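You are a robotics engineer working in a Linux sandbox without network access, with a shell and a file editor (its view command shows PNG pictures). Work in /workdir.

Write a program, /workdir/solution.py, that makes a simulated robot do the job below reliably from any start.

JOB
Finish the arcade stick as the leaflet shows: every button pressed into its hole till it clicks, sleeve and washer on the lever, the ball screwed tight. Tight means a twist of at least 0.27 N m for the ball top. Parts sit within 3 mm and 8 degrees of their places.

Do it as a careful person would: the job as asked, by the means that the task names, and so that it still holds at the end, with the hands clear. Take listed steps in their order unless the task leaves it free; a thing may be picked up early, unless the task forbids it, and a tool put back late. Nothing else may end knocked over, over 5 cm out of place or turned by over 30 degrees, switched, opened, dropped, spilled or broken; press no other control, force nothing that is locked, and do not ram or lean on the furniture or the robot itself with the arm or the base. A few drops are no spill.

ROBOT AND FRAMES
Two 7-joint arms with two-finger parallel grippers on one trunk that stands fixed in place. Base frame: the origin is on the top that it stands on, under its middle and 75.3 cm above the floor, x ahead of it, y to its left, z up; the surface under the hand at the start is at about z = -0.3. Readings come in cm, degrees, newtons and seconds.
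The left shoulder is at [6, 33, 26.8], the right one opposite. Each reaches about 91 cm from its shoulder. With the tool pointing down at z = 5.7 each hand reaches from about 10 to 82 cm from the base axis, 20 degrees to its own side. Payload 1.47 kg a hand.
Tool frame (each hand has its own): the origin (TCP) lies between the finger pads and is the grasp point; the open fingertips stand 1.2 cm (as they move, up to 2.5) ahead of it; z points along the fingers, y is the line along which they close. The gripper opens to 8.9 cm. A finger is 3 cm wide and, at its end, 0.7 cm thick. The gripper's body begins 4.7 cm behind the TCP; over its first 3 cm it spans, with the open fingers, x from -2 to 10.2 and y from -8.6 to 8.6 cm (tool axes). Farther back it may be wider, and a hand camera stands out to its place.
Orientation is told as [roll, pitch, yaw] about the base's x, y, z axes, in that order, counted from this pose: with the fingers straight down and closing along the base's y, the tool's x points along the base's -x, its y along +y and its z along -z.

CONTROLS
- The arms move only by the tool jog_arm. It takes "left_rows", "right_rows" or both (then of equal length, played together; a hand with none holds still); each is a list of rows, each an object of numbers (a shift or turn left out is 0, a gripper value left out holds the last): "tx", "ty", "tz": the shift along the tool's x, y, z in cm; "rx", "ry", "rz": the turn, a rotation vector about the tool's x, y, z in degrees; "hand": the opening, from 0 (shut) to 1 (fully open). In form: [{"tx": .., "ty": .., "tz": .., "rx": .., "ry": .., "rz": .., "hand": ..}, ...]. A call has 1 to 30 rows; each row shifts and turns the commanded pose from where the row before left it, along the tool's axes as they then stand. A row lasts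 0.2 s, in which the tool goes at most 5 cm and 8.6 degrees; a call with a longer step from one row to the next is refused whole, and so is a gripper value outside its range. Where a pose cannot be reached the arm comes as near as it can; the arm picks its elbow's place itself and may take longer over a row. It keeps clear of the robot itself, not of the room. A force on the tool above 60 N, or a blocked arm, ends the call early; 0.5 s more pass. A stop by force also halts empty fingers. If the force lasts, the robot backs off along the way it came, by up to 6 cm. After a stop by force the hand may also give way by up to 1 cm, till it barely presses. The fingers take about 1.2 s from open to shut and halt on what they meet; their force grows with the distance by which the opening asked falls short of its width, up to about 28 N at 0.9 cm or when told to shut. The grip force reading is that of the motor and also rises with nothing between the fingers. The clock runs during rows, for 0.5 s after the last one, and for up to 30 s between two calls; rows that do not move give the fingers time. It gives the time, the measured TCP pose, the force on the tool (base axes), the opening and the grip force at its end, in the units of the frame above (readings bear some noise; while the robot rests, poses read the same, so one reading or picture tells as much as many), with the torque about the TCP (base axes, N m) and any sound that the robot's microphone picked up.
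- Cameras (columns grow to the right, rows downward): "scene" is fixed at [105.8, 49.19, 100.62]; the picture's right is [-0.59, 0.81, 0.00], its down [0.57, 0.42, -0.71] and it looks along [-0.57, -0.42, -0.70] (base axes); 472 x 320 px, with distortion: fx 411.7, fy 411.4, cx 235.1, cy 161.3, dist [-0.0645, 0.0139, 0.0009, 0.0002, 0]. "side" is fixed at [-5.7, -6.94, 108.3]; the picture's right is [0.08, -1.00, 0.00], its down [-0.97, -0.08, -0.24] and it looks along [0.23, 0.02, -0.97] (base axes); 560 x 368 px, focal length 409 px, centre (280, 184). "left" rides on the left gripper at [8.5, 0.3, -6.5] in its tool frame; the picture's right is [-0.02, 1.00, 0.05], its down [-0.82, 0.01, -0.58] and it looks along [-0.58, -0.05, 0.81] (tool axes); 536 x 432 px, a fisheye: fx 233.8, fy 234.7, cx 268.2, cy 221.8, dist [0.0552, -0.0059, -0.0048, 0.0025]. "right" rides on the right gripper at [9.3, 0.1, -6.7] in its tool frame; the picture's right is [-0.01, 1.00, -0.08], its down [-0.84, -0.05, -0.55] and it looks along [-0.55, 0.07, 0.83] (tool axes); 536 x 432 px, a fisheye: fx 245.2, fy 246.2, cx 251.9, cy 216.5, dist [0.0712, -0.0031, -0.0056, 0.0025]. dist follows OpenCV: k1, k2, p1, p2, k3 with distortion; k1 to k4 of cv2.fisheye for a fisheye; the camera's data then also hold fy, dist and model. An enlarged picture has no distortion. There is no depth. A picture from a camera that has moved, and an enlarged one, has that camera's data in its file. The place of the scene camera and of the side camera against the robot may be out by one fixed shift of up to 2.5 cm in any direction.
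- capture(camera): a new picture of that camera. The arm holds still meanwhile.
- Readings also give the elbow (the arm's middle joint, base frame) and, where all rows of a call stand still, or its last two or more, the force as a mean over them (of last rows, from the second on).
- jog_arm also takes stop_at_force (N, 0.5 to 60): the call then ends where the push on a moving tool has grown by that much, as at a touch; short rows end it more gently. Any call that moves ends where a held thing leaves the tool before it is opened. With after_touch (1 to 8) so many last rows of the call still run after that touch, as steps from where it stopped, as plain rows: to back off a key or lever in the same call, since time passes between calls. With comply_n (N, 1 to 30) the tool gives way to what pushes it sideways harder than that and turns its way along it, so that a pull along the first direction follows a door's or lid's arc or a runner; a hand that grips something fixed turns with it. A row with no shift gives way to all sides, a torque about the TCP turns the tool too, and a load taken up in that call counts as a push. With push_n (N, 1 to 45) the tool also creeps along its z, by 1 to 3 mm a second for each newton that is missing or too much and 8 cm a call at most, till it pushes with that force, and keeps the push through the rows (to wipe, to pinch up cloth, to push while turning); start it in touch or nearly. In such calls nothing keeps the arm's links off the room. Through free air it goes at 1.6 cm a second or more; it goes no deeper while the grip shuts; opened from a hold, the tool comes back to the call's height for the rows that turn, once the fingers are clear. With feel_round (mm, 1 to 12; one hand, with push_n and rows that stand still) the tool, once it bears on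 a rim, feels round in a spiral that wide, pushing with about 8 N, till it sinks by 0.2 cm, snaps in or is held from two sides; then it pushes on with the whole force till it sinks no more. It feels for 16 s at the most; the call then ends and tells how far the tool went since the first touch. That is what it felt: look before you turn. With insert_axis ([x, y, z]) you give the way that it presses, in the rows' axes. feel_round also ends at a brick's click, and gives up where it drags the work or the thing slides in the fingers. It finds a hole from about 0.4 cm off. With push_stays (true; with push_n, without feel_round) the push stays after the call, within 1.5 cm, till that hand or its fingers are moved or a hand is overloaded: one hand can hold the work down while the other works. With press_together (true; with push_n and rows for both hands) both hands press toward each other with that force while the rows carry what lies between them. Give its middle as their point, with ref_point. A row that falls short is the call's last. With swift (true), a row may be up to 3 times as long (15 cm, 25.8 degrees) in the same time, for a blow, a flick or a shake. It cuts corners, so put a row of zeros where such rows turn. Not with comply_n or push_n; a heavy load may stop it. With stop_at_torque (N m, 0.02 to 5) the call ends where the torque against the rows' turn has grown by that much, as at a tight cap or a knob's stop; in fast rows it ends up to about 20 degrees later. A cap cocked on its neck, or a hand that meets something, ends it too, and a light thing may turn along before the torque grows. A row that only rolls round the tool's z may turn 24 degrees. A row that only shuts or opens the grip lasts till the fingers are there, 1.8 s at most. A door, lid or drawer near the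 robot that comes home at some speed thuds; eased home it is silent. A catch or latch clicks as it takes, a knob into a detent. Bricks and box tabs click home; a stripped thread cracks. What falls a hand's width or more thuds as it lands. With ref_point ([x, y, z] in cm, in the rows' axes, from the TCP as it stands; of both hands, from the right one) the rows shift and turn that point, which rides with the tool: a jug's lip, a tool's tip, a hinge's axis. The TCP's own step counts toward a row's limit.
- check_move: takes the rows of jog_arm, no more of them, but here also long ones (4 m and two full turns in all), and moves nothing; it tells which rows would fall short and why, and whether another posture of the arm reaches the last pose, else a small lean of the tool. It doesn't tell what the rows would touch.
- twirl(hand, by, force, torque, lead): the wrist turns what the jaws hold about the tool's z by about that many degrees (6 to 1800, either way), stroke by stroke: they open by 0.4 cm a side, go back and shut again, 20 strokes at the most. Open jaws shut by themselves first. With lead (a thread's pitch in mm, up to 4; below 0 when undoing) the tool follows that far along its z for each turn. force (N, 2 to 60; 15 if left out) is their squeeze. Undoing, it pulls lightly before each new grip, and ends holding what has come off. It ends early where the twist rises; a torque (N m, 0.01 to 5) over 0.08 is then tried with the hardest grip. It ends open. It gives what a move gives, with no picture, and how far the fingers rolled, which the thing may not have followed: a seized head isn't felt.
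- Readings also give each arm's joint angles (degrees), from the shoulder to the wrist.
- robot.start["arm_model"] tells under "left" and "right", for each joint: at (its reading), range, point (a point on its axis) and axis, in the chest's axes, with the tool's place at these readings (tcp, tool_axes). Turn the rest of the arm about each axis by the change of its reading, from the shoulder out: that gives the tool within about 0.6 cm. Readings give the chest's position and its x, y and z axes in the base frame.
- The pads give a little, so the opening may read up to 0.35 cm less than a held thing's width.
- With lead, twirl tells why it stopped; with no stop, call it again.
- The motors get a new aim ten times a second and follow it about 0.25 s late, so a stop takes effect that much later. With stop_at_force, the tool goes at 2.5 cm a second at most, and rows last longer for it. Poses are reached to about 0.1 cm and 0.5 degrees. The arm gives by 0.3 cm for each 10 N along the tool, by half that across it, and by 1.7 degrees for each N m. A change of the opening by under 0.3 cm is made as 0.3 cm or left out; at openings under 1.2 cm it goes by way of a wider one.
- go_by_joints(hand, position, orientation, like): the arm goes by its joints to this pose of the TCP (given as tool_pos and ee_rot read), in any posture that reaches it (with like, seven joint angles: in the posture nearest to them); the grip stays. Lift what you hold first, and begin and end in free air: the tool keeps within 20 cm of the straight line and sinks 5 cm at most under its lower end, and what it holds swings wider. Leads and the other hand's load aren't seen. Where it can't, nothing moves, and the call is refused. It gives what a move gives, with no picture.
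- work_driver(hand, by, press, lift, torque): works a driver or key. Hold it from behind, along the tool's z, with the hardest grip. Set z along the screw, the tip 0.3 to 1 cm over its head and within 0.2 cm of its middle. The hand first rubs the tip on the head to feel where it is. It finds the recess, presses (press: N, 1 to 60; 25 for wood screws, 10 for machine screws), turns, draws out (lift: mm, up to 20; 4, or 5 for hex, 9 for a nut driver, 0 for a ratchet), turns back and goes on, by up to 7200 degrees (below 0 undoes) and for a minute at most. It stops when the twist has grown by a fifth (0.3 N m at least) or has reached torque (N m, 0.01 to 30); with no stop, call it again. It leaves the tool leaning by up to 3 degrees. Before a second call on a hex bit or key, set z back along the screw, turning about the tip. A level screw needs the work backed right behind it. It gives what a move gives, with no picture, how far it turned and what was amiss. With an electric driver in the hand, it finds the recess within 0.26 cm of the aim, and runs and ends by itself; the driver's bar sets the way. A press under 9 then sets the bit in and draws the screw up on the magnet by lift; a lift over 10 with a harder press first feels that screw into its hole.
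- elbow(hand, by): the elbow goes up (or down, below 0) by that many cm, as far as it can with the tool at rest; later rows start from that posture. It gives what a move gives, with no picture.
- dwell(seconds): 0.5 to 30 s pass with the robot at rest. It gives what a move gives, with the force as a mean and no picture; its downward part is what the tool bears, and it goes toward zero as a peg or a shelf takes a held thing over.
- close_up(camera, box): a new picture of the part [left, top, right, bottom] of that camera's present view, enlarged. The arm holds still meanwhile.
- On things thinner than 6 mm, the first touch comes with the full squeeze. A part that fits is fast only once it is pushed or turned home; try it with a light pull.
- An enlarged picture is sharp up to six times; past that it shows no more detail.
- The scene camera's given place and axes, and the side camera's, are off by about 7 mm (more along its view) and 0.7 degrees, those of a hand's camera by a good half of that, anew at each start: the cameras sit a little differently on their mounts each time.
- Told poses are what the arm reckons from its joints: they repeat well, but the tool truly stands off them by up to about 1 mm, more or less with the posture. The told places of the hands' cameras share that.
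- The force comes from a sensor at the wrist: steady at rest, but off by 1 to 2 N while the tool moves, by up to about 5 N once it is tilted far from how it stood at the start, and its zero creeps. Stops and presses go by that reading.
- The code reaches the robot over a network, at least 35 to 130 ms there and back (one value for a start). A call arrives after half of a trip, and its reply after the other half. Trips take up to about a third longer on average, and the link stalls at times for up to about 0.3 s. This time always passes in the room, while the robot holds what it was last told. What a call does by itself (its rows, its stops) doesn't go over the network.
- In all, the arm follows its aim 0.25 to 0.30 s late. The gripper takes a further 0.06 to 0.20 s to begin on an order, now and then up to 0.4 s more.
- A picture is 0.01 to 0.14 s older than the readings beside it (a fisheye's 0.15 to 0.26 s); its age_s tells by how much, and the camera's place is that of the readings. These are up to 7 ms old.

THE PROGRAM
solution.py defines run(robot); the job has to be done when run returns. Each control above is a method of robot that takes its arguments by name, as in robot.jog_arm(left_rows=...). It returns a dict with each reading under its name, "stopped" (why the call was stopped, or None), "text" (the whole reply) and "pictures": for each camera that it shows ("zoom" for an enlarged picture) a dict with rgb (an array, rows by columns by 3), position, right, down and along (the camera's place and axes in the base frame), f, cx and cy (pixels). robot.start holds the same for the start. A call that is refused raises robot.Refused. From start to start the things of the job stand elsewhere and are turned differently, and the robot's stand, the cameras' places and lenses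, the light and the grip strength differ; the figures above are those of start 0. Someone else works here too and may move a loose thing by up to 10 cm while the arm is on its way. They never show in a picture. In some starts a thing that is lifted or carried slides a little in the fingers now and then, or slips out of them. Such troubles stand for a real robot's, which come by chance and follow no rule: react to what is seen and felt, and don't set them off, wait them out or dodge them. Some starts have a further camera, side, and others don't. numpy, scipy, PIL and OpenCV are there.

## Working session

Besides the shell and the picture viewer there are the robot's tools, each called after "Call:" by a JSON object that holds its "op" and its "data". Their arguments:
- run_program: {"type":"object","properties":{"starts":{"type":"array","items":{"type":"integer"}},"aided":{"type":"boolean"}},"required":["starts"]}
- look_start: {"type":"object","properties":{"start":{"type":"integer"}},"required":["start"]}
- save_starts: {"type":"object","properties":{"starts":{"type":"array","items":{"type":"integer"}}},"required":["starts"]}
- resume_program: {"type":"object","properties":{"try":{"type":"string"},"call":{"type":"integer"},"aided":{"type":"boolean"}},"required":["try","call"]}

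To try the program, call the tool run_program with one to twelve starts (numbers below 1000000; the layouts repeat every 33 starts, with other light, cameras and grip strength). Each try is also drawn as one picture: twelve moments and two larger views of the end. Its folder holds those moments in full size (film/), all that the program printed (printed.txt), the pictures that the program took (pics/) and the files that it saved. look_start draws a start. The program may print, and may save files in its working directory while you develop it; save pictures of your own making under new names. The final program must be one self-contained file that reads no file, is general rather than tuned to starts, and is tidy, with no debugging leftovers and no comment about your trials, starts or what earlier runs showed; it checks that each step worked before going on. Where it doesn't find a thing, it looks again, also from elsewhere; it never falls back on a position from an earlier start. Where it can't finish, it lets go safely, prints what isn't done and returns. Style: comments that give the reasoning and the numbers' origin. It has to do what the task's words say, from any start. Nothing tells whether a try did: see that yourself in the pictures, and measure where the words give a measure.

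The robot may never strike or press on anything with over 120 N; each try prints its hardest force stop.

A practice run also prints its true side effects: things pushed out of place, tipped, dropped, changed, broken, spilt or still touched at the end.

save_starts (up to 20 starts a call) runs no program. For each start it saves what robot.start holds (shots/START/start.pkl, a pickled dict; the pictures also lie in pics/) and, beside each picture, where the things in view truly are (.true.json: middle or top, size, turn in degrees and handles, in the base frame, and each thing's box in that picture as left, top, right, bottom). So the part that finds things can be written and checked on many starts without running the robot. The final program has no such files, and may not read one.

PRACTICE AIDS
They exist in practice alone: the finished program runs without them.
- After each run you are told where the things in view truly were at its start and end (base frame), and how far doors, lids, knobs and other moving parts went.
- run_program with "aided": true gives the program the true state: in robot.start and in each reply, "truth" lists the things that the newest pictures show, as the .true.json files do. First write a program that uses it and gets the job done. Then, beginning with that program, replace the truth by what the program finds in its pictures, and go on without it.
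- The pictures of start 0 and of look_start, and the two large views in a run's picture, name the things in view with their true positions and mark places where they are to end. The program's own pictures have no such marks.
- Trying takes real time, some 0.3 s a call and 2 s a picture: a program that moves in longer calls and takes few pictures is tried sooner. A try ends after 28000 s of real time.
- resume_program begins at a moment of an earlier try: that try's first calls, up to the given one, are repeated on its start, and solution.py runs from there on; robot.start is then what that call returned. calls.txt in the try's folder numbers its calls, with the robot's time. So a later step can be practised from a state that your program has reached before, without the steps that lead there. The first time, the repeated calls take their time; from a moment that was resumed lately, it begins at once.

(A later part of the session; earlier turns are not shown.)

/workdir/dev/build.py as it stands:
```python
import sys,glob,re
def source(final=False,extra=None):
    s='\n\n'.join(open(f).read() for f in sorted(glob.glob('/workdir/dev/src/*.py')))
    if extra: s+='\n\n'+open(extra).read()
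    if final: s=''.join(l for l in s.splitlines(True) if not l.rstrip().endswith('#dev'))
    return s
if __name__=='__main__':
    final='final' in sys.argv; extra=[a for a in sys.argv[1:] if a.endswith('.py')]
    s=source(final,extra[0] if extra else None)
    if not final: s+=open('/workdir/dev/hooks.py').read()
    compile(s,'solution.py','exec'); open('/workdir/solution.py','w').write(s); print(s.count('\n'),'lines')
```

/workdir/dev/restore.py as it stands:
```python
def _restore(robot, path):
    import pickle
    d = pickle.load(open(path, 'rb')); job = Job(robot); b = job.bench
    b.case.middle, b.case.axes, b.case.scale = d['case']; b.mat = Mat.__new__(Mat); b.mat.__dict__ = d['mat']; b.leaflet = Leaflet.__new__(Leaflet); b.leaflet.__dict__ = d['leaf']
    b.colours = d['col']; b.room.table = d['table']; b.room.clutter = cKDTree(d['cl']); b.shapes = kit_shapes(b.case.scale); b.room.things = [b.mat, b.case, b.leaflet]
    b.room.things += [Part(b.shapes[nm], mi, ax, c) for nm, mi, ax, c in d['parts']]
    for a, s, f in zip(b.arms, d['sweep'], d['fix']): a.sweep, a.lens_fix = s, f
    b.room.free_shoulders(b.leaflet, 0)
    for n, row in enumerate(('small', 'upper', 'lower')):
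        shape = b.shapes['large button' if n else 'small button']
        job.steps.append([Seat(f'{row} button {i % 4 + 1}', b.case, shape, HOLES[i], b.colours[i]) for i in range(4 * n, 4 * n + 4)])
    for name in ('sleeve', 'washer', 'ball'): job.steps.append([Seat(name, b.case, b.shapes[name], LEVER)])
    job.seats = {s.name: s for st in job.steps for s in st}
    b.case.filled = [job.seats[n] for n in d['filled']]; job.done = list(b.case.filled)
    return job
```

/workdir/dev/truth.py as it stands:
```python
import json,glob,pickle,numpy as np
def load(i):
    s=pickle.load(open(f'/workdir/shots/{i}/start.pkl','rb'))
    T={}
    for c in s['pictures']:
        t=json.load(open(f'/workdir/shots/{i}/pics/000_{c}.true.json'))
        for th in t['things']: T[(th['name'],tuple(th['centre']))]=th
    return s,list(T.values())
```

```bash
cd /workdir/dev; cat t_plan.py; cat lib.py; ls; cat /tmp/t*.py 2>/dev/null | head -60
```

```text
from t_parts import *
import lib
def cached(n):
    f=f'/tmp/bench{n}.pkl'
    st=glob.glob(f'/workdir/runs/*_start{n}/state*.pkl')
    if st and not os.path.exists(f): f=min(st,key=lambda p:(-int(p.split('/')[3][:3]),int(p.split('state')[1][:-4])))
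    if not os.path.exists(f):
        VERB[0]=False; s,b,F,Z=bench(n); VERB[0]=True
        pickle.dump(dict(case=(b.case.middle,b.case.axes,b.case.scale),mat=b.mat.__dict__,leaf=b.leaflet.__dict__,col=b.colours,table=b.room.table,cl=b.room.clutter.data,parts=[(p.shape.name,p.middle,p.axis,p.colour) for p in b.parts]),open(f,'wb'))
    d=pickle.load(open(f,'rb')); m=Mock(int(n)%33); b=Bench(m); b.case.middle,b.case.axes,b.case.scale=d['case']; b.mat=Mat.__new__(Mat); b.mat.__dict__=d['mat']; b.leaflet=Leaflet.__new__(Leaflet); b.leaflet.__dict__=d['leaf']
    b.colours=d['col']; b.room.table=d['table']; b.room.clutter=cKDTree(d['cl']); b.shapes=kit_shapes(b.case.scale); b.room.things=[b.mat,b.case,b.leaflet]
    for nm,mi,ax,c in d['parts']:
        p=Part(b.shapes[nm],mi,ax if angle(ax,UP)>7 else UP); p.colour=c; b.room.things.append(p)
    b.room.free_shoulders(b.leaflet,0)
    return b
if __name__=='__main__':
  for n in sys.argv[1:]:
    b=cached(n); P=Planner(b); print('start',n)
    seats=[Seat(str(i),b.case,b.shapes['small button' if i<4 else 'large button'],HOLES[i],b.colours[i]) for i in range(12)]+[Seat(k,b.case,b.shapes[k],LEVER) for k in('sleeve','washer','ball')]
    for s in seats:
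        c=[p for p in b.parts if p.shape is s.shape]; p=max(c,key=lambda p:0 if s.colour is None else p.colour@s.colour); t=time.time(); r=P.plan(p,s)
        if r is None: print('  ',s.name,'NONE',p.middle,round(p.tilt),'%.1fs'%(time.time()-t))
        else:
            a,g=r; e=nearest(P.places(a.arm,a.hold,g,p))
            if g is not s or a.cost+e.cost>5 or time.time()-t>3 or a.hold.tilt<179: print('  ',s.name,p.middle.round(),round(p.tilt),a.arm.name,'lam',round(180-a.hold.tilt),(a.hold.middle+p.shape.waist*a.hold.axis),'cost %.1f %.1f'%(a.cost,e.cost),'lean',round(angle(a.axes[:,2],-UP)),'->','seat' if g is s else (g.middle.round(),round(g.tilt)),'%.1fs'%(time.time()-t))
        b.room.things.remove(p); b.case.filled.append(s)
import sys,time,pickle,glob,os; sys.path.insert(0,'/workdir/dev')
import build,linecache
from truth import load; from mont import mont
def module(extra=None):
    src=build.source(extra=extra); fn='/tmp/sol_%d.py'%os.getpid(); linecache.cache[fn]=(len(src),None,src.splitlines(True),fn); return compile(src,fn,'exec')
exec(module(os.environ.get('EXTRA')))
np.set_printoptions(precision=2,suppress=True,linewidth=170)
VERB=[True]
def _log(*a):
    if VERB[0]: print(*[np.round(np.float64(x),2).tolist() if isinstance(x,(np.ndarray,float,np.floating)) else x for x in a])
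class Mock:
    class Refused(Exception): pass
    def __init__(s,i):
        s.start,T=load(i); s.start['truth']=T; s.st=dict(s.start); s.A={n:Arm(s,n,s.st) for n in('left','right')}; s.n=[]
    def capture(s,camera): return s.start
    def close_up(s,camera,box): s.n.append('z'); return None
    def put(s,n,q):
        p,R=s.A[n].forward(q); s.st[n+'_tool_pos']=p; s.st[n+'_ee_rot']=Rotation.from_matrix(R@FINGERS_DOWN).as_euler('xyz',degrees=True); s.st[n+'_joint angles']=q
        return dict(s.st,stopped=None,text='')
    def go_by_joints(s,hand,position,orientation,like): s.n.append('g'); return s.put(hand,np.array(like))
    def jog_arm(s,**k):
        n='left' if 'left_rows' in k else 'right'; a=s.A[n]; p,R=a.position,a.axes; s.n.append('j')
        for w in k[n+'_rows']:
            p=p+R@[w.get(x,0) for x in('tx','ty','tz')]; R=R@turn([w.get(x,0) for x in('rx','ry','rz')])
            if 'hand' in w: s.st[n+'_grip_width']=w['hand']*8.9
        return s.put(n,a.inverse(p,R)[0])
def records(d):
    f=open(d+'/rec.pkl','rb'); start=pickle.load(f); L=[]
    try:
        while True: L.append(pickle.load(f))
    except (EOFError,pickle.UnpicklingError): pass
    return start,L
def decode(r): return dict(r,pictures={c:dict(p,rgb=cv2.imdecode(p['rgb'],1)) for c,p in r['pictures'].items()})
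def rundir(n): return sorted(glob.glob(f'/workdir/runs/*_start{n}'))[-1] if not os.path.isdir(str(n)) else n
def recorded(d,keep=lambda i:True):
    start,L=records(rundir(d)); st=dict(start)
    class R:
        def capture(s,camera): return decode([l for l in L if l[0]=='capture' and l[1]['camera']==camera][0][2])
    R.start=start; A={n:Arm(R(),n,st) for n in('left','right')}; V=[]
    for i,(name,k,r,dt,where) in enumerate(L):
        if isinstance(r,str): continue
        if name in('capture','close_up'):
            if i<2 or not keep(i+1): continue
            v=View(A[k['camera']],list(decode(r)['pictures'].values())[0],np.vstack([a.balls() for a in A.values()])); v.call=i+1; v.truth=r.get('truth'); v.where=where; v.tool=v.arm.position,v.arm.axes,v.arm.opening; V.append(v)
        else: st.update(r)
    return start,list(A.values()),V
def bgr(v,gain=1): return np.clip(v.image[...,::-1]/16.*gain,0,255).astype('u1').copy()
def dots(im,uv,col=(0,255,0),r=1,k=1):
    for u in uv.reshape(-1,2):
        if np.abs(u).max()<5000: cv2.circle(im,(int(((u[0]+.5)*k-.5)*16),int(((u[1]+.5)*k-.5)*16)),int(r*16),col,-1,cv2.LINE_AA,4)
    return im
def kind(t):
    n=t['name']; return 'small' if 'small' in n else 'large' if 'large' in n else 'sleeve' if 'sleeve' in n else 'washer' if 'washer' in n else 'ball' if 'ball' in n else 'case'
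def crop(v,p,parts=(),half=2.6,px=200,gain=1.2):
    fr=axes_from(p-v.eye,-UP+1e-3); st=2*half/px; g=grid(p,fr,(half,half),st); im=np.clip(v.colours(g)[...,::-1]*gain,0,255).astype('u1').copy(); im[~v.shows(g),1]//=2
    for q in parts:
        P=q.middle+q.shape.outline_from(v.eye-q.middle,q.axis)[0]; r=(P-v.eye)@fr; dots(im,r[:,:2]/r[:,2:]*norm(p-v.eye)/st+g.shape[0]//2,(255,255,0),.8)
    return im
def _true(*a): return ''
def _dump(*a): pass
def restored(d,state,keep=lambda i:False):
    d=rundir(d); start,arms,V=recorded(d,keep); ns=dict(globals()); exec(open('/workdir/dev/restore.py').read(),ns)
    v0=VERB[0]; VERB[0]=False; job=ns['_restore'](arms[0].robot,f'{d}/state{state}.pkl' if state else sorted(glob.glob(d+'/state*.pkl'),key=lambda s:int(s.split('state')[-1][:-4]))[0]); VERB[0]=v0
    for v in V: v.arm=job.arms[v.arm.name=='right']; v.correct(v.arm.lens_fix)
    return job,V
armfit.py
ba0.py
base0.py
build.py
ed.py
exp_survey.py
hooks.py
lib.py
m.png
m2.png
mont.py
p1.py
p2.py
p3.py
p4.py
p5.py
pics.py
restore.py
rng.sh
show.py
src
sumlog.sh
t1.py
t2.py
t3.py
t_bench.py
t_cal.py
t_case.py
t_cloud.py
t_j.py
t_leaf.py
t_lean.py
t_lean2.py
t_mock.py
t_parts.py
t_plan.py
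t_prof.py
t_seat.py
t_thread.py
truth.py
x1.py
x3.npy
x3b.npy
```

```bash
cd /workdir/dev; grep -n '' src/*.py | grep -v '#dev$' | awk -F: '{l=$0; sub(/^[^:]*:[^:]*:/,"",l); if (length(l)>100) print $1":"$2":"l}'
```

```text
src/b_arm.py:224:            self.jog(self.rows(position - self.position, pace, turn_vector(self.axes.T @ axes)) + REST)
src/c_view.py:47:        depth = norm(point - self.eye) if self.bend is not None else (point - self.eye) @ self.rows[2]
src/d_edges.py:62:    best = np.arange(len(points)), np.argmax(peaks * (1 - 0.5 * (offsets / offsets[0]) ** 2), axis=1)
src/d_edges.py:108:    colours = np.vstack([view.colours(points)[view.shows(points)] for view, points in zip(views, spots)])
src/d_edges.py:109:    return np.median(unit(colours), axis=0) * np.median(norm(colours)) if len(colours) else np.zeros(3)
src/e_case.py:51:        return np.min(CASE_HALF * self.scale - np.abs((points - self.middle) @ self.axes[:, :2]), axis=-1)
src/f_bench.py:14:    rays = np.dstack([np.cos(within) * np.sin(about), np.cos(within) * np.cos(about), np.sin(within)])
src/f_bench.py:17:    matcher = cv2.StereoSGBM_create(0, span, 5, P1=200, P2=1200, disp12MaxDiff=1, uniquenessRatio=15,
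src/f_bench.py:22:    good = (norm(slope.real) > np.maximum(1.3 * first.grain, 0.5 * norm(slope.imag))) & (apart > 10 * step)
src/f_bench.py:92:        return [Box(self.middle - depth * self.axes[:, 2], self.axes, np.append(self.half - less, depth))
src/f_bench.py:108:            score, best, middle = match([view], page, [(scale * points, tangents, brighter) for scale in scales])
src/f_bench.py:110:            dots = np.array([middle + scales[best] * circle(hole, 0.45, 8)[0] @ self.axes.T for hole in HOLES])
src/f_bench.py:111:            if score > 0.55 and view.shows(dots).all():  # it scores 0.8, the other drawings under 0.3
src/g_parts.py:65:        points, tangents, brighter = self.outline(slant, 1.5 ** round(np.log(norm(sight)) / np.log(1.5)))
src/g_parts.py:136:        return [Drum(self.middle - 0.095 * shape.height * self.axis, self.axis, shape.radius, 0.81 * shape.height),
src/g_parts.py:140:        spots = [self.middle + 0.6 * self.shape.outline_from(view.eye - self.middle, self.axis)[0] for view in views]
src/g_parts.py:147:        # The hole is 0.2 of the flat's height in radius; one ring of samples lies in it, one round it.
src/g_parts.py:156:            total += weight * np.maximum(1 - (inside.max(axis=-1).mean(axis=1) + 5) / (vivid + 5), 0)
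src/g_parts.py:177:                spokes, tangents, brighter = self.shape.outline_from(view.eye - self.middle, self.axis)
src/g_parts.py:193:            shares.append(np.sum(weights[own] / (1 + (left / 0.04) ** 4)) / max(shown[own].sum(), 20))
src/g_parts.py:226:    """The edges on a plane: the direction, doubled so that sides don't matter, and 0 to 1 for size."""
src/g_parts.py:254:            ring = ((np.abs(offsets) > inner) & (np.abs(offsets) < outer)) / (np.abs(offsets) + step)
src/g_parts.py:282:        planes = [grid(place, frame, [self.STEP * self.HALF] * 2, self.STEP) for frame in self.frames]
src/g_parts.py:283:        self.fields = [blur(edge_field(*pair), 1.2).astype(np.complex64).ravel() for pair in zip(views, planes)]
src/g_parts.py:296:                found = field.take(moves[:, None] + np.round(pixels).astype(int) @ stride, mode='clip')
src/h_room.py:35:        self.fixtures += [Box(arm.shoulder * (1, 1, 0) - UP, np.eye(3), (8.3, 8.3, 1)) for arm in arms]
src/i_survey.py:41:            low, high = np.clip([pixels.min(axis=0), pixels.max(axis=0)], 0, camera.size).astype(int)
src/i_survey.py:126:                eye, target = (middle + frame @ np.multiply(p, (1, arm.side)) for p in (eye, target))
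src/i_survey.py:183:            return all(thing.solids()[0].distance(line).min() > 0.3 for thing in (self.case, self.leaflet))
src/i_survey.py:185:        views = [view for view in views if view.shows(circle(place, 1.5, 8)[0]).mean() > 0.7 and in_sight(view)]
src/i_survey.py:191:        return ([self.case.middle[2]] * bool(on_case > -1) + [self.room.table] * bool(on_mat < 1 > on_case)
src/i_survey.py:209:        if shape.kind == 'washer' or effort == 2:  # the washer comes on a peg; others may lean on things
src/i_survey.py:220:        shifts = [grid((level - spot.place[2]) * UP, np.eye(3), (half, half), 0.2) for level in levels]
src/i_survey.py:243:        """Adds the missing parts that are surely at some spots; gives the other fits, best first."""
src/i_survey.py:252:                fits += [(part, spot, part.score - scores[-2]) for part in rivals if part.score > 0.38]
src/i_survey.py:295:                near = [self.look(arm, guess.middle, 5) for arm in self.go_round(guess.middle, 23, 0)]
src/i_survey.py:349:        score = self.case.fit(self.far_views + views, (0.6, 0.3, 0.15, 0.1), (1, 1, 1e-4, 2, 0.02), self.arms)
src/j_plan.py:12:Aim.__doc__ = """A pose of the tool that has a hold at a target.  joints are those HOVER back along way."""
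src/j_plan.py:41:        for (rank, depth), aside in itertools.product(enumerate(DEPTHS[shape.kind]), (0, 0.7, -0.7, 1.1, -1.1)):
src/j_plan.py:68:        joints, slack = arm.inverse(position + np.array([0, 1.5, HOVER])[:, None, None] * way, axes, swivel)
src/j_plan.py:70:        cost, found = lean_cost(angle(axes[..., 2], -UP)) + np.maximum(25 - slack, 0) / 8 + swivel / 28, []
src/j_plan.py:79:            of_hand, of_arm = self.room.gaps(arm, joints[:, left].reshape(-1, 7), arm.hand_balls(opening),
src/j_plan.py:82:                             for gaps in (of_hand[:, :FINGERS], np.c_[of_hand[:, FINGERS:], of_arm]))
src/j_plan.py:85:            found += [Aim(cost[i] + more, arm, hold, target, position[i], axes[i], way[i], joints[2, i], opening)
src/j_plan.py:104:                return [aim._replace(cost=aim.cost + 1.5 * rank + heading_cost(aim)) for aim in aims]
src/j_plan.py:123:        merits = np.minimum(free, 8) + np.minimum(mat.inset(spots), 8) / 2 - [strain.max(axis=0), *strain]
src/j_plan.py:135:        """The pick of the cheapest way to take a part from a pose to a goal in one hold, or None."""
src/k_job.py:40:            self.steps.append([Seat(f'{row} button {i % 4 + 1}', self.case, shape, HOLES[i], colours[i])
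src/k_job.py:47:        """Each hand views the panel from close by and touches it: pictures leave heights in doubt."""
src/k_job.py:54:            second = max(aims, key=lambda aim: angle(aim.axes[:, 0], first.axes[:, 0]) - 30 * aim.cost)
src/k_job.py:129:            guesses = Spot([view], part.middle).guesses(poses, grid(0, np.eye(3), (1.4, 1.4), 0.2), 3)
src/k_job.py:151:        """Measures how the part lies in the fingers: as it was taken, unless it has clearly slid."""
src/k_job.py:162:        poses = [taken.turned_to(axis) for axis in turn(np.outer(leans, arm.axes[:, 1])) @ taken.axis]
src/k_job.py:163:        for guess in Spot([view], taken.middle).guesses(poses, grid(0, arm.axes[:, ::2], (reach, reach), 0.15), 3):
src/k_job.py:178:        if not (self.bench.stand(arm, eye, eye + (0, 30 * other.side, -10)) and self.bench.point_camera(
src/k_job.py:223:            colours = np.array([other.colour for step in self.steps for other in step if other.shape is seat.shape])
src/k_job.py:239:        raise Trouble('no hand can take it' if any(map(suits, self.bench.parts)) else 'it is not in sight')
src/k_job.py:251:        points = [near + leaflet.axes[:, 1] * (self.room.table + height - near[2]) / leaflet.axes[2, 1]
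src/k_job.py:315:        rests = sorted(rests + self.planner.rests(shape, LYING[shape.kind]), key=lambda rest: rest.tilt > 0)
src/k_job.py:349:        if arm.position[2] - aim.position[2] <= enough and norm((arm.position - aim.position)[:2]) < 0.7:
src/k_job.py:392:        aim = nearest([aim for arm in self.arms for aim in self.planner.presses(arm, top, (0, 10, -10, 20, -20))])
src/k_job.py:436:                aim = nearest([aim for arm in self.arms for aim in self.planner.places(arm, hold, seat)])
src/k_job.py:476:        """After trouble: looks whether the seat has its part after all, else where that has got to."""
```

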